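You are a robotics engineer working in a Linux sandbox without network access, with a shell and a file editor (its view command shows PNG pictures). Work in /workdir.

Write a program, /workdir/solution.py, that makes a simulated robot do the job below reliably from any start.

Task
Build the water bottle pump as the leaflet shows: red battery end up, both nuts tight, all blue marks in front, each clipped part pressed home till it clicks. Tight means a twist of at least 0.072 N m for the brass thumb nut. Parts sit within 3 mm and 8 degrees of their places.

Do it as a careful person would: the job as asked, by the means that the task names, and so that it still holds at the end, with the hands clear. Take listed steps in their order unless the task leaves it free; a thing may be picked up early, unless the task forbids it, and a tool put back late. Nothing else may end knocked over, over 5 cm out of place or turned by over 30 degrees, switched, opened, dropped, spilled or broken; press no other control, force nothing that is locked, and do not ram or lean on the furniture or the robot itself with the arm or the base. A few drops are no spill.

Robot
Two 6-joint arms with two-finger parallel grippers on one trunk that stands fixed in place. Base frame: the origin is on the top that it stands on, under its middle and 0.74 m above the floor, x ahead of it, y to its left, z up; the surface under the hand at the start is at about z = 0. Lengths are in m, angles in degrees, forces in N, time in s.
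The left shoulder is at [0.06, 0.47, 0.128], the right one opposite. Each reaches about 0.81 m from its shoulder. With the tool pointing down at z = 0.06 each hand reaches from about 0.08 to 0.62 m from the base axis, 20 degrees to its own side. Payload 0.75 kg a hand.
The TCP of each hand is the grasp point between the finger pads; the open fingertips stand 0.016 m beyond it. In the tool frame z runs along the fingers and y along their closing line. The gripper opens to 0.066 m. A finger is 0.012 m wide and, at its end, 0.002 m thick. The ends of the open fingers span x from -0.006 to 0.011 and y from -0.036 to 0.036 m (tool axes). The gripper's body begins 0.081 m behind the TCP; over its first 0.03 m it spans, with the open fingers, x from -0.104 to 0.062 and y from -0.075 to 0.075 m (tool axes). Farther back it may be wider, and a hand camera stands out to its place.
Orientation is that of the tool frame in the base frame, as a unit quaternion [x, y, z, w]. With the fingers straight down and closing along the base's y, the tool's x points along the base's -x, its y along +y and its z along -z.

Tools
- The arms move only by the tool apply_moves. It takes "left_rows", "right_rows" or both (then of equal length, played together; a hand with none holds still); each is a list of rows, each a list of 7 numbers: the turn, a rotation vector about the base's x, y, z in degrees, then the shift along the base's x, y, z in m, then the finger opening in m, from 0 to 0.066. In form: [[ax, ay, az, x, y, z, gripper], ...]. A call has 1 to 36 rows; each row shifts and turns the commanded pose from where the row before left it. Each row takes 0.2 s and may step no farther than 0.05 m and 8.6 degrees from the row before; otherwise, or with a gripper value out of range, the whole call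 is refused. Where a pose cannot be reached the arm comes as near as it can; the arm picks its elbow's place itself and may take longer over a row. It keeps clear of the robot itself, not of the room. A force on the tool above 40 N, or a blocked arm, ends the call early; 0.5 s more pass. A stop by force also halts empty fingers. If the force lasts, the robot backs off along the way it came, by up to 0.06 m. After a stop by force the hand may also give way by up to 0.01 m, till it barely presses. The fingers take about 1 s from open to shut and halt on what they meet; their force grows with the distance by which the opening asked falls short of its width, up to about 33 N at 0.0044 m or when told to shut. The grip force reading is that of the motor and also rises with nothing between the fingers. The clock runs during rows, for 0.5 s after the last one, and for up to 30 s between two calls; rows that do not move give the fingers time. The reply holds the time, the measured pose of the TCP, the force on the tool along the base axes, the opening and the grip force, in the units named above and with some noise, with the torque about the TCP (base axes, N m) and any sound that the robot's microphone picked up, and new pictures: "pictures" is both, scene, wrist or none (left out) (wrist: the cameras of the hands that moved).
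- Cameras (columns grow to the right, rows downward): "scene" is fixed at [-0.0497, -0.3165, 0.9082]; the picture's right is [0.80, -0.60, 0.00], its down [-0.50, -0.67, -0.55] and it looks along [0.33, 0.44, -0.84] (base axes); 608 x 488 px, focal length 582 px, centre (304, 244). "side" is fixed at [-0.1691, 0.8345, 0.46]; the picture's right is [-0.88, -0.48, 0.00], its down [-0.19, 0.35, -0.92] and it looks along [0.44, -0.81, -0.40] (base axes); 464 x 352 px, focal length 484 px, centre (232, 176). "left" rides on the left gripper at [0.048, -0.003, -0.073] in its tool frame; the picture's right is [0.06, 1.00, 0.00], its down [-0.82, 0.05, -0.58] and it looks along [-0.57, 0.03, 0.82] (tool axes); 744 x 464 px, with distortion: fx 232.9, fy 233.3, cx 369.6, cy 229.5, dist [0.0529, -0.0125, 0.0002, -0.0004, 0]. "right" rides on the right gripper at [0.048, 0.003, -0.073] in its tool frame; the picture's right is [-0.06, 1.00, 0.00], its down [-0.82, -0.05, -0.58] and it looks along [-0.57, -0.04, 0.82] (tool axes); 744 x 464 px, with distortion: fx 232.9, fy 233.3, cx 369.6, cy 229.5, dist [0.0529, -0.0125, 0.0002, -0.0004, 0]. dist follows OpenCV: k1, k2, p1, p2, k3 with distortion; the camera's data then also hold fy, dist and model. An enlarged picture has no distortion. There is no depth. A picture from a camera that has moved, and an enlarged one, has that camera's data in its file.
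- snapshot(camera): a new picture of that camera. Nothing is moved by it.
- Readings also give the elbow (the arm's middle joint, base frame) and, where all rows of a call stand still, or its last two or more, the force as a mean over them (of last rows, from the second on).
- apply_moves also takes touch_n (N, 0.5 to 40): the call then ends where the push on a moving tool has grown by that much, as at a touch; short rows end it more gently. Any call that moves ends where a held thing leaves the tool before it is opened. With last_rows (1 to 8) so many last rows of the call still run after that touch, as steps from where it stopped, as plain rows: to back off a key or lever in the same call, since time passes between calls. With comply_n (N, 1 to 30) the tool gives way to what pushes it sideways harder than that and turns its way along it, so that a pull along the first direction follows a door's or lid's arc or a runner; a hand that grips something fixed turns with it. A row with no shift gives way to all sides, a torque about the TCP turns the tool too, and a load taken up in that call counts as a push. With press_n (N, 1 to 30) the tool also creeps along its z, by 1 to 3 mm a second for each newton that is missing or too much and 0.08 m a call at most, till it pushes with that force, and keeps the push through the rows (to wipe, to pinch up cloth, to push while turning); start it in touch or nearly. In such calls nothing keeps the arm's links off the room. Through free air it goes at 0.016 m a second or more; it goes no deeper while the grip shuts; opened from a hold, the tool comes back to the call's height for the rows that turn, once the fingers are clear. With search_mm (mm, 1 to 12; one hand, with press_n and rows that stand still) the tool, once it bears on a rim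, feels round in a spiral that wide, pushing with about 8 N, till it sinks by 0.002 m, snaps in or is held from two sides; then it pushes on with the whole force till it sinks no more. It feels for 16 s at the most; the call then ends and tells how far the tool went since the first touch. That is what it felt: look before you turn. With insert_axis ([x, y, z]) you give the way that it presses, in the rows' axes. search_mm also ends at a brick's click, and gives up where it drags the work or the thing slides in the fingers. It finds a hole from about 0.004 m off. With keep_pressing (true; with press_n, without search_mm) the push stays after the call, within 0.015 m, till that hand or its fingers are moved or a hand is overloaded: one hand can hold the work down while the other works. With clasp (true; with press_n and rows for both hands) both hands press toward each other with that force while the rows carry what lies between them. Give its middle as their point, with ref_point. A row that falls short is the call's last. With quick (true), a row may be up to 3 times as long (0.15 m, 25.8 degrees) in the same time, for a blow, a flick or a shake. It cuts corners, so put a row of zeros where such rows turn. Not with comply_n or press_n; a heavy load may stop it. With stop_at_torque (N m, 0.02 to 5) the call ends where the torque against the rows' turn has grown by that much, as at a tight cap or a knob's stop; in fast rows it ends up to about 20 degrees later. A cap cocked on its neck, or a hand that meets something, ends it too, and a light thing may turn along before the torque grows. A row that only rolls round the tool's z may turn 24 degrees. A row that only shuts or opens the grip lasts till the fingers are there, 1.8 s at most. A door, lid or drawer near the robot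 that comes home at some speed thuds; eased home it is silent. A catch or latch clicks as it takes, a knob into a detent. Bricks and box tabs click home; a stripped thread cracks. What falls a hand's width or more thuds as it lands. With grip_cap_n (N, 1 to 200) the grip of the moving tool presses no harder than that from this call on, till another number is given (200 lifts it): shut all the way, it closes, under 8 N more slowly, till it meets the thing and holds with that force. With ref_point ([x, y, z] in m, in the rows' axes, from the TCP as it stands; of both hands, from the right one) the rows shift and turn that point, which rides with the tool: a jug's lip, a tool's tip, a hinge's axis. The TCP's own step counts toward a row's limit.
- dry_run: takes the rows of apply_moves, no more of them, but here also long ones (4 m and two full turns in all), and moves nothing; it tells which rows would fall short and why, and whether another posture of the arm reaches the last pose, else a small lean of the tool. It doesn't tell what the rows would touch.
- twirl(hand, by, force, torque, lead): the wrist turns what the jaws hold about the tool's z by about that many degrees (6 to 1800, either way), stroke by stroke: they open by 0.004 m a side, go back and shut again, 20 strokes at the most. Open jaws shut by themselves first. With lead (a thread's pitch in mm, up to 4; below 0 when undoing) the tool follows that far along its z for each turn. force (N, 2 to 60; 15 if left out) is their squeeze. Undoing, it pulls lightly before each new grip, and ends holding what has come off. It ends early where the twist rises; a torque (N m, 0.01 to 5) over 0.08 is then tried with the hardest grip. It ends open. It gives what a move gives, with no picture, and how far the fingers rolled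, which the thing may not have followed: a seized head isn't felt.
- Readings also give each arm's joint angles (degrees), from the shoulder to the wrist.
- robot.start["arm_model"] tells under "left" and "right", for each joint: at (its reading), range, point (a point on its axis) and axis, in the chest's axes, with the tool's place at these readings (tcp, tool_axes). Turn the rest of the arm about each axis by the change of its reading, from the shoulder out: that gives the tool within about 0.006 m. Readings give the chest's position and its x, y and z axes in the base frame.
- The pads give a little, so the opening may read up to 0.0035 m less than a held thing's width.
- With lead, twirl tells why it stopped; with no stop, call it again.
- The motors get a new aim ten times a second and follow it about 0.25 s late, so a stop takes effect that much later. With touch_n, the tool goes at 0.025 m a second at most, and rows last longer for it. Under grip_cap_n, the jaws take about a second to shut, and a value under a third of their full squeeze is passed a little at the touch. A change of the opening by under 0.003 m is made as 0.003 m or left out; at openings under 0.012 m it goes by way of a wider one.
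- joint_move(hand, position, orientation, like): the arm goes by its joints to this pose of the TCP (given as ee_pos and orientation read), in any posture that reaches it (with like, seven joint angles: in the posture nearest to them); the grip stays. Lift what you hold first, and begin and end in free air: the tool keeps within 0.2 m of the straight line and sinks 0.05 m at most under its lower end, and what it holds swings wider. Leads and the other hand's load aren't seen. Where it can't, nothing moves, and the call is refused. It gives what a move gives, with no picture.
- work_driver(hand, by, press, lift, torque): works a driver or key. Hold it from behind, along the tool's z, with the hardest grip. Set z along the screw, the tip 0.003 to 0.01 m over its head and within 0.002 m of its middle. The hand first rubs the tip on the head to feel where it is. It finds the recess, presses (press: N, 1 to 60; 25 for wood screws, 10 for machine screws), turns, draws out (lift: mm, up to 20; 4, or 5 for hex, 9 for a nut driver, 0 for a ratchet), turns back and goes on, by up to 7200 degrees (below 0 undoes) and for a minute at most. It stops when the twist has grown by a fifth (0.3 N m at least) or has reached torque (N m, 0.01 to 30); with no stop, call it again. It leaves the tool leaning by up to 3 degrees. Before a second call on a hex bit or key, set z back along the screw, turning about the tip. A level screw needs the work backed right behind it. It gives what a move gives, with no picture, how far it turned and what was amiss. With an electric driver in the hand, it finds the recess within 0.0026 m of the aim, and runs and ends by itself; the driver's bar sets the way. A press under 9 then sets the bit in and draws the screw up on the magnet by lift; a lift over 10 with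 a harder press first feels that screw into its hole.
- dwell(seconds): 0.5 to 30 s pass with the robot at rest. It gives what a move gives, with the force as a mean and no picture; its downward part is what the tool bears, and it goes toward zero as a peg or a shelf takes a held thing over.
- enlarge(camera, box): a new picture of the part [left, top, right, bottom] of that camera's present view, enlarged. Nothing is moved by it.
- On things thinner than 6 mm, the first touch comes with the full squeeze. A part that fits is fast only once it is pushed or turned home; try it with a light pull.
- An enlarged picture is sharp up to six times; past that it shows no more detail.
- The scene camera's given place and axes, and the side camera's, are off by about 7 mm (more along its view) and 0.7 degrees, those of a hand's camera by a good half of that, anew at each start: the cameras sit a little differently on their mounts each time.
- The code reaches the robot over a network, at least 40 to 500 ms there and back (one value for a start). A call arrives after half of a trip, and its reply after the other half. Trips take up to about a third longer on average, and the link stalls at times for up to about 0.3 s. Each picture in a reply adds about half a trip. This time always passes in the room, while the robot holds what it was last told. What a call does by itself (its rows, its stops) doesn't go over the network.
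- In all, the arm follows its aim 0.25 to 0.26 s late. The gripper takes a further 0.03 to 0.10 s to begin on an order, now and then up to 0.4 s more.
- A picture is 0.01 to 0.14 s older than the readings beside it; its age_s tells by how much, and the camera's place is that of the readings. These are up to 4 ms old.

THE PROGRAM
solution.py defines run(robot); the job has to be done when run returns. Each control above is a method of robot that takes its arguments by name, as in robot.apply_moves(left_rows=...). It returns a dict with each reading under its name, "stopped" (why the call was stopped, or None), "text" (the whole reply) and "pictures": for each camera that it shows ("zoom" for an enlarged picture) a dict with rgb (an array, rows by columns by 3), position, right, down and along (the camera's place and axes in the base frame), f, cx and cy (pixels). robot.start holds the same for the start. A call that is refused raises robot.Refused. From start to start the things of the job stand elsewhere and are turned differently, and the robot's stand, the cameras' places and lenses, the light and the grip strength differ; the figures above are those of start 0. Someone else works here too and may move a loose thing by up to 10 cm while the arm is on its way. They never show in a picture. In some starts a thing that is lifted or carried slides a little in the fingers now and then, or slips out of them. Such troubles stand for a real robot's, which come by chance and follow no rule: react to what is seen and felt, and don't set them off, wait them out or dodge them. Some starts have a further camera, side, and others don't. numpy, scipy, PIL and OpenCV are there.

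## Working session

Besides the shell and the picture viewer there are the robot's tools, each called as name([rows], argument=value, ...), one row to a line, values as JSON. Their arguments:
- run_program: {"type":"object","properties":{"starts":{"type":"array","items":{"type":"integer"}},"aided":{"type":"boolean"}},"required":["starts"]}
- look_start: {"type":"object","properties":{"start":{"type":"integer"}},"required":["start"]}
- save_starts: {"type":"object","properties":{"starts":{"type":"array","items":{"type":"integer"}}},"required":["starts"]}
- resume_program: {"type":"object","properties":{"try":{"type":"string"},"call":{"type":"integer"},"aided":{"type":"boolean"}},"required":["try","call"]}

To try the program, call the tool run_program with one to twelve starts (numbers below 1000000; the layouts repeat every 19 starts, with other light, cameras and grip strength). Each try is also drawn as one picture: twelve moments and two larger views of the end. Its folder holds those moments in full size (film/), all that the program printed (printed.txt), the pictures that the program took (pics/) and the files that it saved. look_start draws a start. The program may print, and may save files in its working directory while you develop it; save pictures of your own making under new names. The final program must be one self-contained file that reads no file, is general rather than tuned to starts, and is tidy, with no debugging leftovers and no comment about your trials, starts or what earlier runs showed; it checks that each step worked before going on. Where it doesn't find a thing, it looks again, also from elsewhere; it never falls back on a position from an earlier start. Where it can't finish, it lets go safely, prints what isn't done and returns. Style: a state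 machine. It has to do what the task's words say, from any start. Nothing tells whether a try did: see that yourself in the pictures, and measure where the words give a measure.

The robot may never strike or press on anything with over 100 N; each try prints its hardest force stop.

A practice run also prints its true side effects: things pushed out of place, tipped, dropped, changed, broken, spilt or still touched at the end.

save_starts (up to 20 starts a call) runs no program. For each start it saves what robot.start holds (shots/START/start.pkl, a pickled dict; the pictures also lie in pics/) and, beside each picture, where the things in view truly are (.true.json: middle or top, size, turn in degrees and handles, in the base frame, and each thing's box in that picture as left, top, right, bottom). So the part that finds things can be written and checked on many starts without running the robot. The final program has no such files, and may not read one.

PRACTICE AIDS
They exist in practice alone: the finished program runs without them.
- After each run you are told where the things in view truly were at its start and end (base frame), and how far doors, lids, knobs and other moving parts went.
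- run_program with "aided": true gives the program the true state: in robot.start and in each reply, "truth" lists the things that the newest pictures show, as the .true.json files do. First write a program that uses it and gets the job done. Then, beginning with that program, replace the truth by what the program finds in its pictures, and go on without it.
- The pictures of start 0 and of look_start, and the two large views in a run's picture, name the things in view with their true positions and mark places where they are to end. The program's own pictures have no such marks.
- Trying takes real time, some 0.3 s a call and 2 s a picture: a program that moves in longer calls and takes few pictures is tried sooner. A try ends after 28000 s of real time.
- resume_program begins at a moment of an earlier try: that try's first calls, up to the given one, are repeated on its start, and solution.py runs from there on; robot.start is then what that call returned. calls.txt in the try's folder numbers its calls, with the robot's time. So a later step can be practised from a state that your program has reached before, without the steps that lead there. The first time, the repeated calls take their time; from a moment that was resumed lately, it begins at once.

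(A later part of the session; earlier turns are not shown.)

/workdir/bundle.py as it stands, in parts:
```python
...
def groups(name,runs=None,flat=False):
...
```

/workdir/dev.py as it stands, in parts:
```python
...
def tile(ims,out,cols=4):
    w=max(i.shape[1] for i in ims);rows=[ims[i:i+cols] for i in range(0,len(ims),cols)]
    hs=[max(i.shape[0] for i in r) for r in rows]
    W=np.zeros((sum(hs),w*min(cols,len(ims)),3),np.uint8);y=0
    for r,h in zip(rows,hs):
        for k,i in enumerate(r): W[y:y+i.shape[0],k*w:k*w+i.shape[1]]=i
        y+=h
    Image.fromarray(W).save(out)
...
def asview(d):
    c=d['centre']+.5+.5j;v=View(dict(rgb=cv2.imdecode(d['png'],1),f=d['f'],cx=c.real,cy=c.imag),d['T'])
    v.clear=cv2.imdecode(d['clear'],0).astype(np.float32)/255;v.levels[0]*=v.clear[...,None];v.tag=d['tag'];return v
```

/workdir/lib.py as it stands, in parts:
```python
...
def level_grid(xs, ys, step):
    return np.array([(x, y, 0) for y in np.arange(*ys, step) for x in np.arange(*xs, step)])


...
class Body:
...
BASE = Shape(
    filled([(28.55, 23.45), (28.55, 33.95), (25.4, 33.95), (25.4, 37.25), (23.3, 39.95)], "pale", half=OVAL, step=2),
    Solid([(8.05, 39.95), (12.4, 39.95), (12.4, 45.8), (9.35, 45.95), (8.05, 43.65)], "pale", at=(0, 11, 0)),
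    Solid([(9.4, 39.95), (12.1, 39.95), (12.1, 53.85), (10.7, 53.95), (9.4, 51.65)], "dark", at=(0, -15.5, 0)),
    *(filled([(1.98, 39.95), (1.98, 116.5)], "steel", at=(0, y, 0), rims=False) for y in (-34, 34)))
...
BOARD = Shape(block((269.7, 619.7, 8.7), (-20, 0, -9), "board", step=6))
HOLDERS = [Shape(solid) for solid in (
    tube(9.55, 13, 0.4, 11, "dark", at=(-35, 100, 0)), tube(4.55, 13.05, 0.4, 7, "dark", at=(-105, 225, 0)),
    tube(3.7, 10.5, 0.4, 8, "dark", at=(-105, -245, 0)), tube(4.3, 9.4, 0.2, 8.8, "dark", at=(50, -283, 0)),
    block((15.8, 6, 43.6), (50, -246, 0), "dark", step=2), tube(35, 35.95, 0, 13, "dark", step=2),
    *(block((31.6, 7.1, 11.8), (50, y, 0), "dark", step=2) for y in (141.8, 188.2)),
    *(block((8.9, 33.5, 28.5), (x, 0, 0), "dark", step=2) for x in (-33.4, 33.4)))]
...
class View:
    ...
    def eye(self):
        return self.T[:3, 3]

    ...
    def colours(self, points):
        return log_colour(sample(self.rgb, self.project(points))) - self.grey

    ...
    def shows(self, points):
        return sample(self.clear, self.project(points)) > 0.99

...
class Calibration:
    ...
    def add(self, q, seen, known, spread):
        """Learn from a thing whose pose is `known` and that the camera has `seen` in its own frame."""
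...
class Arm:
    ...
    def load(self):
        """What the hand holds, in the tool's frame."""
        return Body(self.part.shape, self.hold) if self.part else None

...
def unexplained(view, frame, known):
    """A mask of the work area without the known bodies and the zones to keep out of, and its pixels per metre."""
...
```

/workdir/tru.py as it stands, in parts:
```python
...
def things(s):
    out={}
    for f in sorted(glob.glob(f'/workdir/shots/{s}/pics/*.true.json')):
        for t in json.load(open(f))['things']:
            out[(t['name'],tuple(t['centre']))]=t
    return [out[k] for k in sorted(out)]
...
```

```bash
cd /workdir && cat src/e_arm.py src/f_cell.py
```

```text
# ---------------------------------------------------------------------------
# Arms: calibration of joints and camera, and moves that allow for sag and friction
# ---------------------------------------------------------------------------

WIDE_OPEN = 0.066
DOWN = np.diag([-1.0, 1.0, -1.0])
FINGERTIP = np.array([2.5, 0, 15.7]) * MM
FINGER = lofted((15.7, -2.8, 7.8, 0, 2), (0, -10.5, 11.5, 0.3, 8), (-20, -20, 18.5, 2.4, 16.5), (-48, -31, 28, 5, 26.5),
                (-78, -22, 19, 6, 26.5))
PALM = [lofted((-72, -37, 25, -80, 80), (-105, -37, 25, -80, 80)),
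        lofted((-63, 38, 66, -15, 15), (-100, 20, 66, -15, 15), (-135, 0, 25, -15, 15)),
        lofted((-88, -112, -30, -28, 28), (-145, -122, -30, -28, 28)),
        lofted((-100, -42, 42, -42, 42), (-250, -42, 42, -42, 42))]


def fingers(opening):
    return [(FINGER + EY * opening / 2) * [1, side, 1] for side in (1, -1)]


@lru_cache(maxsize=None)
def hand_hulls(opening_mm):
    return Hulls(*fingers(opening_mm * MM), *PALM)


class Trouble(Exception):
    """A step did not work out."""


def carry_twist(lever):
    """The matrix that restates a twist about a point `lever` farther on."""
    matrix = np.eye(6)
    matrix[3:, :3] = np.cross(np.eye(3), lever).T
    return matrix


def paced(length, speed):
    """Marks along a way, one for each row, that close up toward its end."""
    left, step = [0.0], min(3 * MM, 0.2 * speed)
    while left[-1] + 1.7 * step < length or left[-1] + 0.2 * speed < length:
        left.append(left[-1] + step)
        step = min(2.5 * step, 0.2 * speed)
    return length - np.array(left[::-1])


class Calibration:
    """The errors of an arm's joint zeros, of its stand and of its camera's mount."""

    DOUBT = np.r_[np.array([1, 0.6, 0.6, 3, 3, 3, 0.4, 0.4, 1.5]) * DEG, np.array([15, 15, 5]) * MM,
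                  np.full(3, 0.5 * DEG), np.full(3, 5 * MM)]
    FLOOR = spread_of(0.06, 0.15)

    def __init__(self, chain, mount):
        self.chain, self.drawn_mount, self.sightings = chain, mount, []
        self.spread = np.diag(self.DOUBT ** 2)
        self.adopt(np.zeros(18))

    def adopt(self, errors):
        shoulder = shift(*self.chain.shoulder)
        self.errors, self.zeros = errors, errors[:6]
        self.stand = nudged(shoulder, errors[6:12]) @ inv(shoulder)
        self.mount = nudged(self.drawn_mount, errors[12:])

    def tool(self, q):
        return self.stand @ self.chain.forward(q + self.zeros)

    def influence(self, q, point):
        """How the errors move a frame at `point` that rides with the camera."""
        T = self.tool(q)
        return np.hstack([carry_twist(point - T[:3, 3]) @ self.chain.jacobian(q + self.zeros),
                          carry_twist(point - self.chain.shoulder),
                          carry_twist(point - apply(T, self.mount[:3, 3])) @ np.kron(np.eye(2), T[:3, :3])])

    def doubt(self, q, point):
        J = self.influence(q, point)
        return J @ self.spread @ J.T + self.FLOOR

    def add(self, q, seen, known, spread):
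        """Learn from a thing whose pose is `known` and that the camera has `seen` in its own frame."""
        self.sightings.append((q, seen, known, inv(spread + self.FLOOR)))
        for trust in (1e6, 1e6, 100, 20, 20):
            H = np.diag(self.DOUBT ** -2)
            g = -H @ self.errors
            for q, seen, known, weight in self.sightings:
                miss = twist_between(self.tool(q) @ self.mount @ seen, known)
                weight = weight / (1 + miss @ weight @ miss / trust)
                J = self.influence(q, known[:3, 3])
                H, g = H + J.T @ weight @ J, g + J.T @ weight @ miss
            self.adopt(self.errors + np.linalg.solve(H, g))
        self.spread = inv(H)


class Arm:
    SAG = np.array([0, 2.4, 2.3, 5, 2, 0]) * DEG
    FRICTION = np.array([0.31, 0.1, 0.1, 0.2, 0.17, 0.25]) * DEG
    LOAD_FRICTION = np.array([0, 1.3, 1.4, 0, 0, 0]) * DEG
    STIFFNESS = np.array([150, 320, 300, 25, 75, 20])

    def __init__(self, robot, name):
        start = robot.start
        self.robot, self.name = robot, name
        self.chain = Chain(start["arm_model"][name], np.array(start["chest position"]))
        self.lens, self.grey = start["pictures"][name], 0.0
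        self.note(start)
        self.calibration = Calibration(self.chain, inv(self.chain.forward(self.q)) @ camera_pose(self.lens))
        self.aim, self.opening = self.q, WIDE_OPEN
        self.trim, self.lessons = np.zeros(6), 0
        self.part, self.hold = None, None

    def note(self, reply):
        R = Rotation.from_quat(reply[self.name + "_orientation"]).as_matrix()
        self.q = self.chain.inverse(pose(R, reply[self.name + "_ee_pos"]))
        self.width, self.reply = reply[self.name + "_grip_width"], reply

    @property
    def T(self):
        return self.calibration.tool(self.q)

    @property
    def camera(self):
        return self.T @ self.calibration.mount

    @property
    def load(self):
        """What the hand holds, in the tool's frame."""
        return Body(self.part.shape, self.hold) if self.part else None

    def forearm(self, q):
        """Points along the forearm's axis."""
        points = apply(self.calibration.stand, self.chain.links(q + self.calibration.zeros)[1])
        return np.linspace(points[2], points[3], 8)

    def joints(self, T):
        """The readings at which the tool has the pose (or poses) T, and the room that the joints have there."""
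        q = self.chain.inverse(inv(self.calibration.stand) @ T)
        read = q - self.calibration.zeros
        return read, np.minimum(self.chain.room(read), q[..., 2] - self.chain.crook - 6 * DEG)

    def play(self, q):
        """The middle and the half width of the band in which the joints may rest beside their aims."""
        T, points, axes = self.chain.links(q)
        levers = (np.cross(EZ, apply(T, -0.1 * EZ) - points) * axes).sum(1)
        return self.SAG * levers + self.trim, self.FRICTION + self.LOAD_FRICTION * np.abs(levers)

    def aim_for(self, q, ways=0):
        sag, friction = self.play(q)
        return q - sag + ways * friction

    def rows_to(self, start, aim):
        step = twist_between(self.chain.forward(start), self.chain.forward(aim))
        if norm(step[:3]) > 8.5 * DEG or norm(step[3:]) > 0.049:
            return self.rows_to(start, (start + aim) / 2) + self.rows_to((start + aim) / 2, aim)
        return [[*(step[:3] / DEG).tolist(), *step[3:].tolist(), float(self.opening)]]

    def send(self, aims, **options):
        """Play joint aims, one row each."""
        rows = [row for start, aim in zip([self.aim, *aims], aims) for row in self.rows_to(start, aim)]
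        self.aim = aims[-1]
        for first in range(0, len(rows), 36):
            self.note(self.robot.apply_moves(**{self.name + "_rows": rows[first:first + 36]}, **options))
            if self.reply["stopped"]:
                self.aim = self.q
                raise Trouble(self.reply["stopped"])

    def take_aim(self):
        """Make the commanded pose known by commanding the present one; only in free air."""
        aim = self.aim_for(self.q)
        T = self.chain.forward(aim)
        self.note(self.robot.joint_move(hand=self.name, position=T[:3, 3].tolist(), like=self.chain.to_reading(aim),
                                        orientation=Rotation.from_matrix(T[:3, :3]).as_quat().tolist()))
        self.aim = aim

    def follow(self, path, speed=0.22):
        """Go through joint readings, slowing down toward the last."""
        self.trim, self.lessons = np.zeros(6), 0
        path = np.array([self.q, *path])
        legs = np.diff(path, axis=0)
        twists = np.array([self.chain.jacobian(q + leg / 2) @ leg for q, leg in zip(path, legs)])
        marks = np.r_[0, np.cumsum(np.maximum(norm(twists[:, 3:]), 0.32 * norm(twists[:, :3])) + 1e-9)]
        aims = []
        for mark in paced(marks[-1], speed):
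            i = min(np.searchsorted(marks, mark), len(legs)) - 1
            q = path[i] + legs[i] * (mark - marks[i]) / (marks[i + 1] - marks[i])
            aims.append(self.aim_for(q, np.sign(legs[i])))
        self.send(aims + aims[-1:])

    def slide(self, move, speed=0.08, first=np.zeros(3), free=True):
        """Shift the tool by `first` at once and by `move` in a straight line; its aim does not turn."""
        T, aim, q, aims = self.chain.forward(self.aim), self.aim, self.q, []
        start = self.T[:3, 3] + first
        for mark in [*paced(norm(move), speed), norm(move)]:
            sag, friction = self.play(q)
            J, steer = self.chain.jacobian(q + self.calibration.zeros)[3:], inv(self.chain.jacobian(aim))[:, 3:]
            wanted, across = start + mark * unit(move) - self.calibration.tool(q)[:3, 3], unit(J[:, 0])
            lead = np.zeros(3)
            if abs(wanted @ across) < 0.25 * MM:
                wanted -= across * (wanted @ across)
                lead = across * (q - sag - aim)[0] / (steer[0] @ across)
            for _ in range(200):
                miss = wanted - J @ (np.clip(q, aim + steer @ lead + sag - friction, aim + steer @ lead + sag + friction) - q)
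                if norm(miss) < 0.15 * MM:
                    break
                lead += 0.5 * miss
            T = shift(*lead) @ T
            aim = self.chain.inverse(T)
            q = np.clip(q, aim + sag - friction, aim + sag + friction)
            aims.append(aim)
        self.send(aims)
        if free:
            self.lessons += 1
            self.trim += (self.q - q) / min(self.lessons + 0.3, 3)

    def approach(self, point, goal, way, stops):
        """Bring a point of the tool toward its goal along a line, correcting it at each distance in `stops`."""
        for left in stops:
            miss = goal - left * way - apply(self.T, point)
            self.slide(way * (miss @ way), first=miss - way * (miss @ way))

    def grip(self, opening, **options):
        self.opening = opening
        self.send([self.aim], **options)

    def view(self, points):
        """An enlarged picture of the hand's camera that just holds the points, with the fingers masked."""
        lens, local = self.lens, apply(inv(self.camera), points)
        rays = local[:, :2] / np.maximum(local[:, 2:], 0.01)
        square = np.minimum((rays ** 2).sum(1, keepdims=True), 4)
        pixels = rays * (1 + lens["dist"][0] * square + lens["dist"][1] * square ** 2) * lens["f"] + [lens["cx"], lens["cy"]]
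        full = np.array(lens["rgb"].shape[1::-1])
        size = np.clip(np.ptp(pixels, axis=0), full[1] / 6, full)
        corner = np.clip((pixels.min(0) + pixels.max(0) - size) / 2, 0, full - size)
        for _ in range(4):
            before = self.T[:3, 3]
            picture = self.robot.enlarge(camera=self.name, box=np.r_[corner, corner + size].tolist())["pictures"]["zoom"]
            self.q = self.chain.inverse(camera_pose(picture) @ inv(self.calibration.drawn_mount))
            if norm(self.T[:3, 3] - before) < 0.8 * MM:
                break
        masks = [np.vstack([ball(corner, 0.6 * MM) for corner in apply(self.T, finger)]) for finger in fingers(self.width)]
        return View(picture, self.camera, masks, self.grey)


# ---------------------------------------------------------------------------
# The work cell: what is in the way, and how the hands get about and look
# ---------------------------------------------------------------------------

KEEP_OUT = [lofted((-9, -900, 900, -900, 900), (-300, -900, 900, -900, 900)),
            lofted((0, -155, 115, -310, 310), (-99, -155, 115, -310, 310)),
            lofted((-9, 168, 400, -340, 160), (270, 316, 400, -340, 160)),
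            lofted((-9, 122, 400, 187, 600), (80, 122, 400, 187, 600)),
            lofted((-9, -170, 400, 362, 600), (48, -170, 400, 362, 600))]
UNSEEN = lofted((-9, -400, 400, -600, 600), (150, -400, 400, -600, 600))
TRUNK = [lofted((0, -60, 60, -60, 60), (900, -160, 60, -160, 160)),
         *(lofted((0, -100, 135, y - 85, y + 85), (100, -100, 120, y - 70, y + 70)) for y in (-470, 470))]
FOREARM_RADIUS = 0.05
GAZE = unit(np.array([0, -0.5, 1]))
ATTITUDES = np.array([turn(EZ, way) @ turn(EX, tilt) @ turn(EZ, roll - way) @ pose(DOWN)
                      for tilt in (0, 15, 30, 45) for way in range(0, 360 if tilt else 1, 30) for roll in range(0, 360, 20)])


class Obstacles:
    CELL = 0.016

    def __init__(self, points, zones):
        cells, self.cell_of = np.unique(np.round(points / self.CELL), axis=0, return_inverse=True)
        self.points, self.cells, self.zones = points, cells * self.CELL, zones

    def gap_to(self, thing, points, T, enough):
        """How far a thing at the pose T, with its own points, is from the obstacles; `enough` at the most."""
        R, p = T[:3, :3], T[:3, 3]
        gap = min(enough, self.zones.distance(apply(T, points)).min())
        if gap > -3 * MM:
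            near = thing.distance((self.cells - p) @ R) < gap + 0.87 * self.CELL
            if near.any():
                gap = min(gap, thing.distance((self.points[near[self.cell_of.ravel()]] - p) @ R).min())
        return gap

    def hand_gap(self, T, opening, enough=0.02):
        hand = hand_hulls(round(opening / MM))
        return self.gap_to(hand, hand.points, T, enough)

    def body_gap(self, body, enough=0.02):
        return self.gap_to(body.shape, body.shape.hull[::3], body.T, enough)

    def arm_gap(self, arm, q, enough=0.02):
        """The same for an arm at the readings q, with what it holds."""
        T, forearm = arm.calibration.tool(q), arm.forearm(q)
        gap = min(self.zones.distance(forearm).min(), norm(self.cells - forearm[:, None]).min()) - FOREARM_RADIUS
        gap = self.hand_gap(T, max(arm.opening, arm.width), min(gap, enough))
        return self.body_gap(Body(arm.part.shape, T @ arm.hold), gap) if arm.part else gap


class Cell:
    """The arms, the board with the pump's base (its pose is `frame`) and the parts."""

    def __init__(self, robot):
        self.robot = robot
        self.arms = [Arm(robot, "left"), Arm(robot, "right")]
        self.parts, self.fixtures, self.frame, self.zones = [], [], None, None

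    def lay_out(self, frame, surveyed):
        self.frame = frame
        self.fixtures = [Body(shape, frame) for shape in (BOARD, BASE, *HOLDERS)]
        self.zones = Hulls(*(apply(frame, zone) for zone in KEEP_OUT + [UNSEEN] * (not surveyed)), *TRUNK)

    def other(self, arm):
        return self.arms[arm is self.arms[0]]

    def bodies(self, without=()):
        """The fixtures and those parts whose places are known and that no hand holds."""
        held = [arm.part for arm in self.arms]
        return self.fixtures + [part for part in self.parts if part.T is not None and part not in (*held, *without)]

    def obstacles(self, without=(), arm=None):
        """What the hands have to keep off; for a given arm that includes the other one."""
        points = [apply(body.T, body.shape.hull) for body in self.bodies(without)[1:]]
        if arm:
            other = self.other(arm)
            points.append(apply(other.T, hand_hulls(round(other.width / MM)).points))
            points += [ball(point, FOREARM_RADIUS) for point in other.forearm(other.q)]
            if other.part and other.part not in without:
                points.append(apply(other.T @ other.hold, other.part.shape.hull))
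        return Obstacles(np.vstack(points), self.zones)

    def route(self, arm, q, obstacles):
        """Joint readings that lead clear of everything to q, by as low a way as there is, or None."""
        def leg_is_clear(a, b):
            length = np.abs(b - a) @ [0.6, 0.6, 0.45, 0.25, 0.25, 0.12]
            for t in sorted(spaced(length, 0.02), key=lambda t: abs(t - 0.5)):
                here = a + t * (b - a)
                needed = min(0.018, *(gap - 1.5 * MM + 0.05 * np.abs(here - end).max() for end, gap in ends))
                if obstacles.arm_gap(arm, here, needed) < needed:
                    return False
            return True

        def raised(end):
            T, above = arm.calibration.tool(end), [(0.0, end)]
            inward = unit((arm.chain.shoulder - T[:3, 3]) * [1, 1, 0])
            for height, pull in itertools.product((0.03, 0.06, 0.1, 0.15, 0.22), (0, 0.6, -0.4)):
                over, room = arm.joints(shift(*(height * (EZ + pull * inward))) @ T)
                if room > 2 * DEG:
                    above.append((height * (1 + abs(pull)), over))
            return above

        ends = [(end, obstacles.arm_gap(arm, end)) for end in (arm.q, q)]
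        first, last, checked = raised(arm.q), raised(q), {}
        pairs = sorted(itertools.product(first, last), key=lambda pair: pair[0][0] + pair[1][0])
        for (_, a), (_, b) in pairs:
            for leg in ((arm.q, a), (b, q), (a, b)):
                key = tuple(map(id, leg))
                if key not in checked:
                    checked[key] = leg_is_clear(*leg)
                if not checked[key]:
                    break
            else:
                return [a, b, q]
        return None

    def travel(self, arm, goals, without=()):
        """Take the arm to the first of some joint readings that it can get to."""
        obstacles = self.obstacles(without, arm)
        for q in itertools.islice(goals, 6):
            path = self.route(arm, q, obstacles)
            if path:
                return arm.follow(path)
        raise Trouble(f"the {arm.name} arm has no clear way")

    def park(self, arm):
        side = np.sign(arm.chain.shoulder[1])
        if arm.T[1, 3] * side < 0.43 or arm.T[2, 3] < 0.2:
            self.travel(arm, [arm.joints(pose(DOWN, (0.29, 0.47 * side, 0.25)))[0]])

    def viewpoints(self, arm, target, distance, attitudes=ATTITUDES):
        """Tool poses and joint readings at which the hand's camera sees the target past the fingers."""
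        poses = attitudes.copy()
        poses[:, :3, 3] = target - attitudes[:, :3, :3] @ apply(arm.calibration.mount, distance * GAZE)
        q, room = arm.joints(poses)
        return poses[room > 4 * DEG], q[room > 4 * DEG]

    def calibrate(self, arm, count=12):
        """Learn the arm's errors from views of the base, each chosen to tell as much as possible."""
        calibration, known = arm.calibration, self.frame @ shift(z=0.045)
        target, tried, misses = apply(self.frame, 0.06 * EZ), [], 0
        floor, greys = apply(self.frame, level_grid((-0.14, 0.1), (-0.16, 0.16), 0.01)), []
        obstacles = self.obstacles(arm=arm)
        for attempt in range(2 * count):
            unsure = len(calibration.sightings) < 3
            choices = np.vstack([self.viewpoints(arm, target, distance, ATTITUDES[(attempt + k) % 5::5])[1]
                                 for k, distance in enumerate((0.32, 0.36) if unsure else (0.23, 0.28, 0.35))])
            merits = [np.linalg.slogdet(calibration.doubt(q, known[:3, 3]))[1] - 0.8 * np.abs(q - arm.q).max()
                      - sum(5 * (np.abs(q - old).max() < 0.5) for old in tried) for q in choices]
            self.travel(arm, (q for q in choices[np.argsort(merits)[::-1]] if obstacles.arm_gap(arm, q) > 0.015))
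            tried.append(arm.q)
            doubt = calibration.doubt(arm.q, known[:3, 3]) + spread_of(0.7 + 0.5 * misses, 2 + 6 * misses)
            reach, seen = 1.8 * np.sqrt(np.trace(doubt[3:, 3:])), known
            for reach in [reach, 0.012] if reach > 0.015 else [reach]:
                frame = seen @ inv(known) @ self.frame
                view = arm.view(ball(apply(frame, 0.06 * EZ), 0.068 + reach))
                fit = fit_bodies([view], [Body(body.shape, frame) for body in self.fixtures], seen, doubt, reach,
                                 tries=8 if reach > 0.01 else 2, guesses=40 if reach > 0.01 else 4)
                seen, doubt = fit.T, spread_of(2, 8)
            trace("calibrate", arm.name, reach / MM, fit.score, twist_between(known, fit.T) / UNITS)
            keep(view, "calibrate", arm.name, arm.q, fit.T, fit.score)
            misses = min(misses + 1, 4) if fit.score < 0.5 else 0
            if not misses:
                calibration.add(arm.q, inv(view.T) @ fit.T, known, fit.spread)
                greys.extend(view.colours(floor[view.shows(floor)]))
                if len(calibration.sightings) >= count and norm(fit.T[:3, 3] - known[:3, 3]) < 2 * MM:
                    arm.grey = np.median(greys, axis=0)
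                    return
        raise Trouble(f"the {arm.name} arm could not be calibrated")
```

```bash
cd /workdir && cat devhead.py dev.py exp/survey.py t5.py tru.py; ls exp runs | head -80
```

```text
# ---- development only ----
import pickle as _pk, time as _tm, sys as _sys
cv2.setNumThreads(1)
_LOG = open('log.txt', 'w', buffering=1)
_NOW = [0, 0]
UNITS = np.array([DEG] * 3 + [MM] * 3)
def log(*a):
    print(f'[{_NOW[0]} {_NOW[1]:.0f}s cpu{_tm.process_time():.0f}]', *[np.round(x, 2).tolist() if isinstance(x, np.ndarray) else round(float(x), 3) if isinstance(x, (float, np.floating)) else x for x in a], file=_LOG)
trace = log
class Rec:
    def __init__(s, robot):
        s._r = robot; s.start = robot.start; s.Refused = robot.Refused
        s._f = open('rec.pkl', 'wb'); s.n = 0; s.spent = {}; s.truth = {}
        s._put('start', {}, robot.start)
    def _put(s, name, kw, r):
        s.last = r
        r = dict(r)
        _NOW[:] = s.n, r.get('time_s', _NOW[1])
        r['pictures'] = {c: dict(p, rgb=None) for c, p in r.get('pictures', {}).items()}
        _pk.dump((name, kw, r), s._f); s._f.flush()
    def __getattr__(s, name):
        f = getattr(s._r, name)
        def call(**kw):
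            t = _tm.time()
            r = f(**kw)
            s.n += 1
            c = s.spent.setdefault(name, [0, 0]); c[0] += 1; c[1] = round(c[1] + _tm.time() - t, 2)
            s._put(name, kw, r)
            return r
        return call
_VIEWS = open('views.pkl', 'wb')
def keep(view, *tag):
    _pk.dump(dict(tag=tag, call=_NOW[0], T=view.T, f=view.f, centre=view.centre, png=cv2.imencode('.png', view.rgb)[1], clear=cv2.imencode('.png', (view.clear * 255).astype(np.uint8))[1]), _VIEWS); _VIEWS.flush()
def guarded(f):
    def g(robot):
        import traceback
        try: f(robot)
        except Exception as e:
            log(traceback.format_exc()); print('EXC', repr(e)[:150])
    return g
import pickle,glob,os,json,sys
import numpy as np, cv2
from PIL import Image
from lib import *
np.set_printoptions(precision=2,suppress=True,linewidth=200)
def rundir(k):
    if os.path.isdir(str(k)): return k
    if k in (None,'last'): return sorted(glob.glob('/workdir/runs/*'),key=os.path.getmtime)[-1]
    k=str(k)
    if ':' in k:
        a,b=k.split(':'); return sorted(glob.glob(f'/workdir/runs/{int(a):03d}_start{b}'))[0]
    return sorted(glob.glob(f'/workdir/runs/{int(k):03d}_*'))[0]
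def load(k=None):
    d=rundir(k); out=[]
    with open(d+'/rec.pkl','rb') as f:
        while True:
            try: out.append(pickle.load(f))
            except EOFError: break
    return out
def chains(s=None):
    s=s or pickle.load(open('/workdir/shots/1/start.pkl','rb'))
    return {h:Chain(s['arm_model'][h],np.array(s['chest position'])) for h in ('left','right')}
def rd(r,h='left'): return pose(Rotation.from_quat(r[h+'_orientation']).as_matrix(),r[h+'_ee_pos'])
def loadp(k=None):
    """records with lazily loaded pictures: p['file']"""
    d=rundir(k);R=load(k)
    import collections
    G=collections.defaultdict(dict)
    for f in glob.glob(d+'/pics/*.png'):
        n,c=os.path.basename(f)[:-4].split('_',1);G[int(n)][c]=f
    ns=iter(sorted(G))
    for n,kw,r in R:
        if r['pictures']:
            g=G[next(ns,None)]
            for c,p in r['pictures'].items(): p['file']=g.get(c)
    return R
def pic(p):
    return dict(p,rgb=np.array(Image.open(p['file']).convert('RGB')))
def draw(view,bodies,others=(),crop=True,size=460,col=(255,255,0),pad=25):
    E=visible_edges(view,bodies,others,most=3000)
    px=view.project(E[0]);px=px[view.shows(E[0])] if len(px) else px;H,W=view.clear.shape
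    l,t,r,b=0,0,W,H
    if crop and len(px):
        l,r=int(max(0,px.real.min()-pad)),int(min(W,px.real.max()+pad));t,b=int(max(0,px.imag.min()-pad)),int(min(H,px.imag.max()+pad))
    s=size/max(r-l,b-t)
    im=(255*(view.rgb[t:b,l:r]/255.)**0.7).astype(np.uint8)
    im=cv2.resize(im,None,fx=s,fy=s,interpolation=cv2.INTER_CUBIC if s>1 else cv2.INTER_AREA)
    for p in px:
        x,y=int((p.real+.5-l)*s),int((p.imag+.5-t)*s)
        if 0<=x<im.shape[1] and 0<=y<im.shape[0]: im[y:y+1+(size>500),x:x+2]=col
    return im
def tile(ims,out,cols=4):
    w=max(i.shape[1] for i in ims);rows=[ims[i:i+cols] for i in range(0,len(ims),cols)]
    hs=[max(i.shape[0] for i in r) for r in rows]
    W=np.zeros((sum(hs),w*min(cols,len(ims)),3),np.uint8);y=0
    for r,h in zip(rows,hs):
        for k,i in enumerate(r): W[y:y+i.shape[0],k*w:k*w+i.shape[1]]=i
        y+=h
    Image.fromarray(W).save(out)
def undist(p):
    p=pic(p) if p.get('rgb') is None else p
    if 'dist' not in p: return p
    K=np.array([[p['f'],0,p['cx']-.5],[0,p['fy'],p['cy']-.5],[0,0,1]]);K2=K.copy();K2[1,1]=p['f']
    return dict(p,rgb=cv2.undistort(p['rgb'],K,p['dist'],None,K2))
U6=np.array([DEG]*3+[MM]*3)
def trueframe(s): return shift(.345,.035 if int(s)%19 in(4,6,9,12,17,18) else .085,.009)
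def ortho(v,T,a,b,ra,rb,res,grid=10,gam=.55):
    """plane through T's origin spanned by axes a (right), b (up); mm"""
    x,y=np.meshgrid(np.arange(*ra,res),np.arange(rb[1],rb[0],-res))
    im=sample(v.rgb,v.project(apply(T,(x[...,None]*a+y[...,None]*b)*MM)));im=(255*(im/255.)**gam).astype(np.uint8);o=im.copy()
    for u in range(-(-ra[0]//grid)*grid,ra[1],grid):
        c=int((u-ra[0])/res);cv2.line(o,(c,0),(c,len(o)),(255,255,0));cv2.putText(im,str(u),(c-10,12),0,.38,(0,255,255))
    for u in range(-(-rb[0]//grid)*grid,rb[1],grid):
        c=int((rb[1]-u)/res);cv2.line(o,(0,c),(o.shape[1],c),(255,255,0));cv2.putText(im,str(u),(0,c-2),0,.38,(0,255,255))
    return cv2.addWeighted(im,.8,o,.2,0)
import lib
lib.trace=lambda *a:None;lib.UNITS=UNITS=U6;lib.keep=lambda *a:None
def kept(k=None):
    out=[]
    with open(rundir(k)+'/views.pkl','rb') as f:
        while True:
            try: out.append(pickle.load(f))
            except (EOFError,pickle.UnpicklingError): break
    return out
def asview(d):
    c=d['centre']+.5+.5j;v=View(dict(rgb=cv2.imdecode(d['png'],1),f=d['f'],cx=c.real,cy=c.imag),d['T'])
    v.clear=cv2.imdecode(d['clear'],0).astype(np.float32)/255;v.levels[0]*=v.clear[...,None];v.tag=d['tag'];return v
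def begin(robot):
    robot=Rec(robot);p=robot.start['pictures']['scene']
    T=board_guesses(View(p,camera_pose(p)))[0].T
    F=pose(rot(EZ*rotvec(T)[2]),[*T[:2,3],BOARD_TOP])
    c=Cell(robot);c.lay_out(F,False);L,R=c.arms
    R.take_aim();L.take_aim()
    c.park(L);c.calibrate(R);c.park(R);c.calibrate(L)
    U=np.r_[[DEG]*9,[MM]*3,[DEG]*3,[MM]*3]
    for a in c.arms: log(a.calibration.errors/U)
    _pk.dump(dict(F=F,cal=[(a.calibration.errors,a.calibration.spread,a.calibration.sightings) for a in c.arms]),open('cal.pkl','wb'))
    return robot,c,F,L,R
def goto(c,A,target,distance,R0=None,eye=None):
    c.park(c.other(A));P,Q=c.viewpoints(A,target,distance);ob=c.obstacles(arm=A)
    cost=np.abs(Q-A.q).max(1)*.15
    if R0 is not None: cost=cost+norm(rotvec(P[:,:3,:3]@R0.T))
    if eye is not None: cost=cost+2*norm(unit((P@A.calibration.mount)[:,:3,3]-target)-unit(eye))
    c.travel(A,(q for q in Q[np.argsort(cost)] if ob.arm_gap(A,q)>.012))
@guarded
def run(robot):
    robot,c,F,L,R=begin(robot);truth={};rest={}
    def snap(A,pts,*tag):
        v=A.view(pts);keep(v,*tag,A.name,A.q)
        for t in robot.last.get('truth',[]):
            if 'size' in t and max(t['size'])<.13: truth[t['name'],tuple(t['centre'])]=t
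            else: rest[t['name']]=t
    for A,y,xs in((L,.26,(-.19,-.04,.11)),(L,0,(.11,-.04,-.19)),(R,-.26,(-.19,-.04,.11))):
        for x in xs:
            t=apply(F,[x,y,0]);goto(c,A,t,.38,DOWN);snap(A,ball(t,.105),'survey',x,y)
    log(len(truth),[{k:v for k,v in t.items() if k!='box'} for t in rest.values() if 'size' in t])
    b=[t for t in truth.values() if t['name']=='pump base'][0]['centre'];M=F@shift(-b[0],-b[1],-.009)
    box=lambda t,r:apply(M,lofted(*[(z/MM,t['centre'][0]/MM-r,t['centre'][0]/MM+r,t['centre'][1]/MM-r,t['centre'][1]/MM+r) for z in t['foot_top_z']]))
    c.zones=Hulls(*(apply(F,z) for z in KEEP_OUT),*TRUNK,*(box(t,max(t['size'][:2+(t['tilt']>20)])/MM*.6) for t in truth.values() if 'parts board' not in t['name']))
    for t in sorted(truth.values(),key=lambda t:t['centre'][1]):
        if t['name'] in('pump base','pump parts board'): continue
        p=apply(M,t['centre']);r=norm(t['size'])/2;A=L if p[1]>0 else R
        for eye in ((0,0,1),(-1,0,.8),(.5,.87,.8),(.5,-.87,.8)):
            try: goto(c,A,p,.125+1.6*r,eye=np.array(eye,float))
            except Trouble as e: log(t['name'],e);continue
            snap(A,ball(p,r+.004),'part',t,M)
    log(robot.spent)
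from bundle import *
import time
A=pickle.load(open('v/all.pkl','rb'));Gs=pickle.load(open('v/groups.pkl','rb'))
F=np.eye(4);floor=level_grid((-0.14, 0.1), (-0.16, 0.16), 0.01)
for r in sys.argv[1:]:
    grey={}
    for h in('left','right'):
        g=[]
        for d in A:
            if d['run']==r and d['tag'][:2]==('calibrate',h): v=asview(d);g.extend(v.colours(floor[v.shows(floor)]))
        grey[h]=np.median(g,0)
    V=[asview(d) for d in A if d['run']==r and d['tag'][0]=='survey']
    for v in V: v.grey=grey[v.tag[-2]]
    known=[Body(s,F) for s in(BOARD,BASE,*HOLDERS)];print(r)
    for n in 'circuit battery ring nut head valve shell lid spout motor spacer key'.split():
      k=KINDS[n];tr=[g for g in Gs if g['run']==r and n in g['name']]
      for _ in tr:
        t=time.process_time();o=[];fs=candidates(V,k,F,known,8)
        for f in fs:
                g=min(tr,key=lambda g:norm(g['p']-apply(f.T,k.shape.middle)));e=norm(apply(g['T'],k.shape.middle)-apply(f.T,k.shape.middle))/MM
                o.append(f'{f.score:.2f}/{f.views}'+(f'({e:.0f},{angle(f.T[:3,2],g["T"][:3,2])/DEG:.0f})' if e<25 else ''))
        if fs: known+=[Body(k.shape,fs[0].T)]
        print(' ',n,round(time.process_time()-t,1),*o,end=';')
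    print()
import json,glob,sys
def things(s):
    out={}
    for f in sorted(glob.glob(f'/workdir/shots/{s}/pics/*.true.json')):
        for t in json.load(open(f))['things']:
            out[(t['name'],tuple(t['centre']))]=t
    return [out[k] for k in sorted(out)]
if __name__=='__main__':
    for s in sys.argv[1:]:
        print('start',s)
        for t in things(s): print('  ',{k:v for k,v in t.items() if k!='box'})
exp:
calib.py
grip.py
quant.py
settle.py
survey.py
sysid.py

runs:
002_start0
003_start1
003_start5
003_start9
004_start1
005_start1
005_start4
005_start5
006_start2
006_start3
007_start2
007_start24
007_start3
008_start2
008_start3
009_start3
010_start2
010_start3
011_start5
012_start0
012_start13
012_start6
013_start0
013_start11
013_start13
013_start15
013_start2
013_start6
```

View /workdir/start0/pics/000_scene.png

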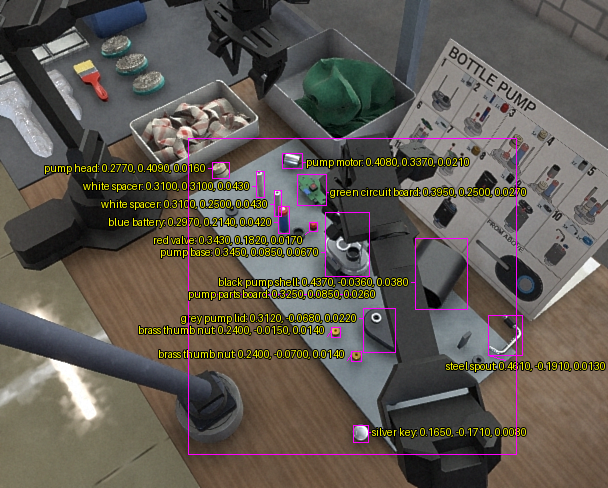

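```bash
cd /workdir && python3 - <<'E'
from tru import things
print({k:v for k,v in things(0)[0].items()})
short={'blue battery':'bat','brass thumb nut':'nut','green circuit board':'pcb','grey pump lid':'lid','pump head':'head','pump motor':'mot','red valve':'val','silver key':'key','steel spout':'spo','white spacer':'spa','black pump shell':'shl'}
names=set()
for s in range(19):
    o=[]
    for t in things(s):
        names.add(t['name'])
        n=short.get(t['name'],'ring' if 'ring' in t['name'] else None)
        if n: o.append(f"{n}({t['centre'][0]*100:.0f},{t['centre'][1]*100:.0f}"+(f",t{t['tilt']:.0f}" if t.get('tilt',0)>3 else '')+')')
    print(s,' '.join(o))
print(names)
E
```

```text
{'name': 'black pump shell', 'centre': [0.437, -0.036, 0.038], 'size': [0.093, 0.057, 0.094], 'yaw': 108.0, 'tilt': 90, 'foot_top_z': [0.009, 0.066], 'box': [157, 142, 189, 174]}
0 shl(44,-4,t90) bat(30,21) ring(33,-16) nut(24,-7) nut(24,-2) pcb(40,25) lid(31,-7) head(28,41,t28) mot(41,34,t90) val(34,18) key(16,-17) spo(46,-19,t90) spa(31,25) spa(31,31)
1 shl(45,5,t90) bat(30,20) ring(35,-24,t20) nut(26,-9) nut(27,-5) pcb(40,25) lid(32,-5) head(20,24) mot(42,34,t90) val(26,3) key(28,-15) spo(46,-12,t90) spa(31,25) spa(31,31)
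2 shl(45,-2,t90) bat(30,21) ring(35,-18) nut(24,-11) nut(24,-2) pcb(40,25) lid(32,-5) head(25,18) mot(23,43,t90) val(28,9) key(17,-13) spo(47,-12,t96) spa(31,25) spa(31,31)
3 shl(42,-2,t90) bat(33,20) ring(15,-16) nut(24,-7) nut(24,-2) pcb(40,25) lid(30,-8) head(36,36) mot(26,14,t90) val(39,34) key(22,-14) spo(40,-11,t101) spa(31,25) spa(31,31)
4 shl(44,8,t90) bat(30,10) ring(35,-31) nut(24,-6) nut(24,-15) pcb(40,20) lid(32,-10) head(26,10) mot(24,0,t90) val(26,17) key(29,-19) spo(46,-9,t90) spa(31,20) spa(31,26)
5 shl(40,-3,t90) bat(29,21) ring(28,-13) nut(23,-11) nut(25,-4) pcb(40,25) lid(32,-5) head(25,2) mot(28,13,t90) val(36,37) key(31,-23,t32) spo(43,-14,t94) spa(31,25) spa(31,31)
6 shl(45,-11,t90) bat(33,15) ring(18,-22,t29) nut(25,-11) nut(26,-17) pcb(40,20) lid(32,-10) head(15,35,t180) mot(25,0,t90) val(20,20) key(32,-27) spo(39,-20,t101) spa(31,20) spa(31,26)
7 shl(46,12,t90) bat(29,14) ring(32,-30) nut(22,-8) nut(24,-2) pcb(40,25) lid(32,-5) head(24,7) mot(26,24,t90) val(40,32) key(20,-15) spo(47,-16,t75) spa(31,25) spa(31,31)
8 shl(44,8,t90) bat(31,18) ring(33,-28) nut(23,-9) nut(24,-2) pcb(40,25) lid(32,-5) head(21,36) mot(26,16,t90) val(34,35) key(20,-14) spo(44,-10,t99) spa(31,25) spa(31,31)
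9 shl(45,-10,t90) bat(32,11) ring(33,-22) nut(24,-6) nut(25,-17) pcb(40,20) lid(33,-10) head(26,0) mot(36,13,t90) val(18,25) key(32,-30) spo(48,-18,t99) spa(31,20) spa(31,26)
10 shl(42,-7,t90) bat(31,18) ring(10,-14) nut(24,-12) nut(26,0) pcb(40,25) lid(32,-5) head(30,38) mot(26,39,t90) val(34,16) key(28,-15) spo(38,-19,t100) spa(31,25) spa(31,31)
11 shl(46,13,t90) bat(31,18) ring(28,-16) nut(22,-12) nut(24,-2) pcb(40,25) lid(12,-12) head(48,25,t90) mot(41,36,t90) val(27,30) key(31,-24) spo(43,-18,t93) spa(31,25) spa(31,31)
12 shl(43,-13,t90) bat(31,14) ring(12,-20) nut(24,-12) nut(24,-6) pcb(40,20) lid(32,-10) head(16,35,t90) mot(21,13,t90) val(28,20) key(32,-29) spo(38,-22,t102) spa(31,20) spa(31,26)
13 shl(44,-3,t90) bat(29,20) ring(35,-13) nut(25,-12) nut(27,-3) pcb(40,25) lid(32,-5) head(39,34) mot(37,18,t90) val(25,33) key(20,-16) spo(40,-16) spa(31,25) spa(31,31)
14 shl(41,-2,t90) bat(31,18) ring(27,-16) nut(24,-2) nut(25,-11) pcb(40,25) lid(32,-5) head(25,29) mot(27,9,t90) val(25,2) key(14,-15) spo(44,-14,t90) spa(31,25) spa(31,31)
15 shl(38,-16) bat(31,18) ring(34,-24,t18) nut(25,-8) nut(26,-4) pcb(40,25) lid(17,-7,t12) head(18,27,t26) mot(20,20,t90) val(29,13) key(26,-17,t32) spo(42,9,t100) spa(31,25) spa(31,31)
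16 shl(44,8,t90) bat(29,17) ring(35,-23,t36) nut(26,-10) nut(26,-2) pcb(40,25) lid(32,-5) head(14,35,t180) mot(27,12,t90) val(36,17) key(26,-14) spo(47,-10,t77) spa(31,25) spa(31,31)
17 shl(45,2,t90) bat(30,16) ring(35,-25) nut(24,-12) nut(24,-6) pcb(40,20) lid(32,-9) head(36,33) mot(25,32,t90) val(45,24) key(31,-19) spo(44,-9,t101) spa(31,20) spa(31,26)
18 shl(46,-2,t90) bat(31,14) ring(32,-28,t23) nut(24,-12) nut(24,-6) pcb(40,20) lid(33,-15) head(28,5) mot(20,18,t90) val(26,11) key(20,-18) spo(44,-13,t101) spa(31,20) spa(31,26)
{'pump head', 'pump motor', 'pump base', 'red valve', 'steel spout', 'tea towel', 'silver key', 'pump parts board', 'green circuit board', 'white spacer', 'green staff t-shirt', 'grey pump lid', 'blue battery', 'black pump shell', 'white towel tub', 'blue lamp ring', 'brass thumb nut'}
```

```bash
cd /workdir && export OMP_NUM_THREADS=1 OPENBLAS_NUM_THREADS=1 && cat > det.py <<'E'
from bundle import *
import time
A=pickle.load(open('v/all.pkl','rb'));Gs=pickle.load(open('v/groups.pkl','rb'))
F=np.eye(4);floor=level_grid((-0.14, 0.1), (-0.16, 0.16), 0.01)
def getviews(r,tag='survey'):
    grey={}
    for h in('left','right'):
        g=[]
        for d in A:
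            if d['run']==r and d['tag'][:2]==('calibrate',h): v=asview(d);g.extend(v.colours(floor[v.shows(floor)]))
        grey[h]=np.median(g,0)
    V=[asview(d) for d in A if d['run']==r and d['tag'][0]==tag]
    for v in V: v.grey=grey[v.tag[-2]]
    return V
E
cat > t6.py <<'E'
from det import *
V=getviews(sys.argv[1]);known=[Body(s,F) for s in(BOARD,BASE,*HOLDERS)];ims=[]
for v in V:
    free,sc=unexplained(v,F,known)
    im=(v.rgb*(0.45+0.55*free[...,None])).astype(np.uint8);ims.append(cv2.resize(im,None,fx=420/im.shape[1],fy=420/im.shape[1],interpolation=cv2.INTER_AREA))
print(V[0].rgb.shape,sc)
tile(ims,'v/a.png',3)
E
python3 t6.py 13:0
```

```text
(462, 744, 3) 1675.1510925208772
```

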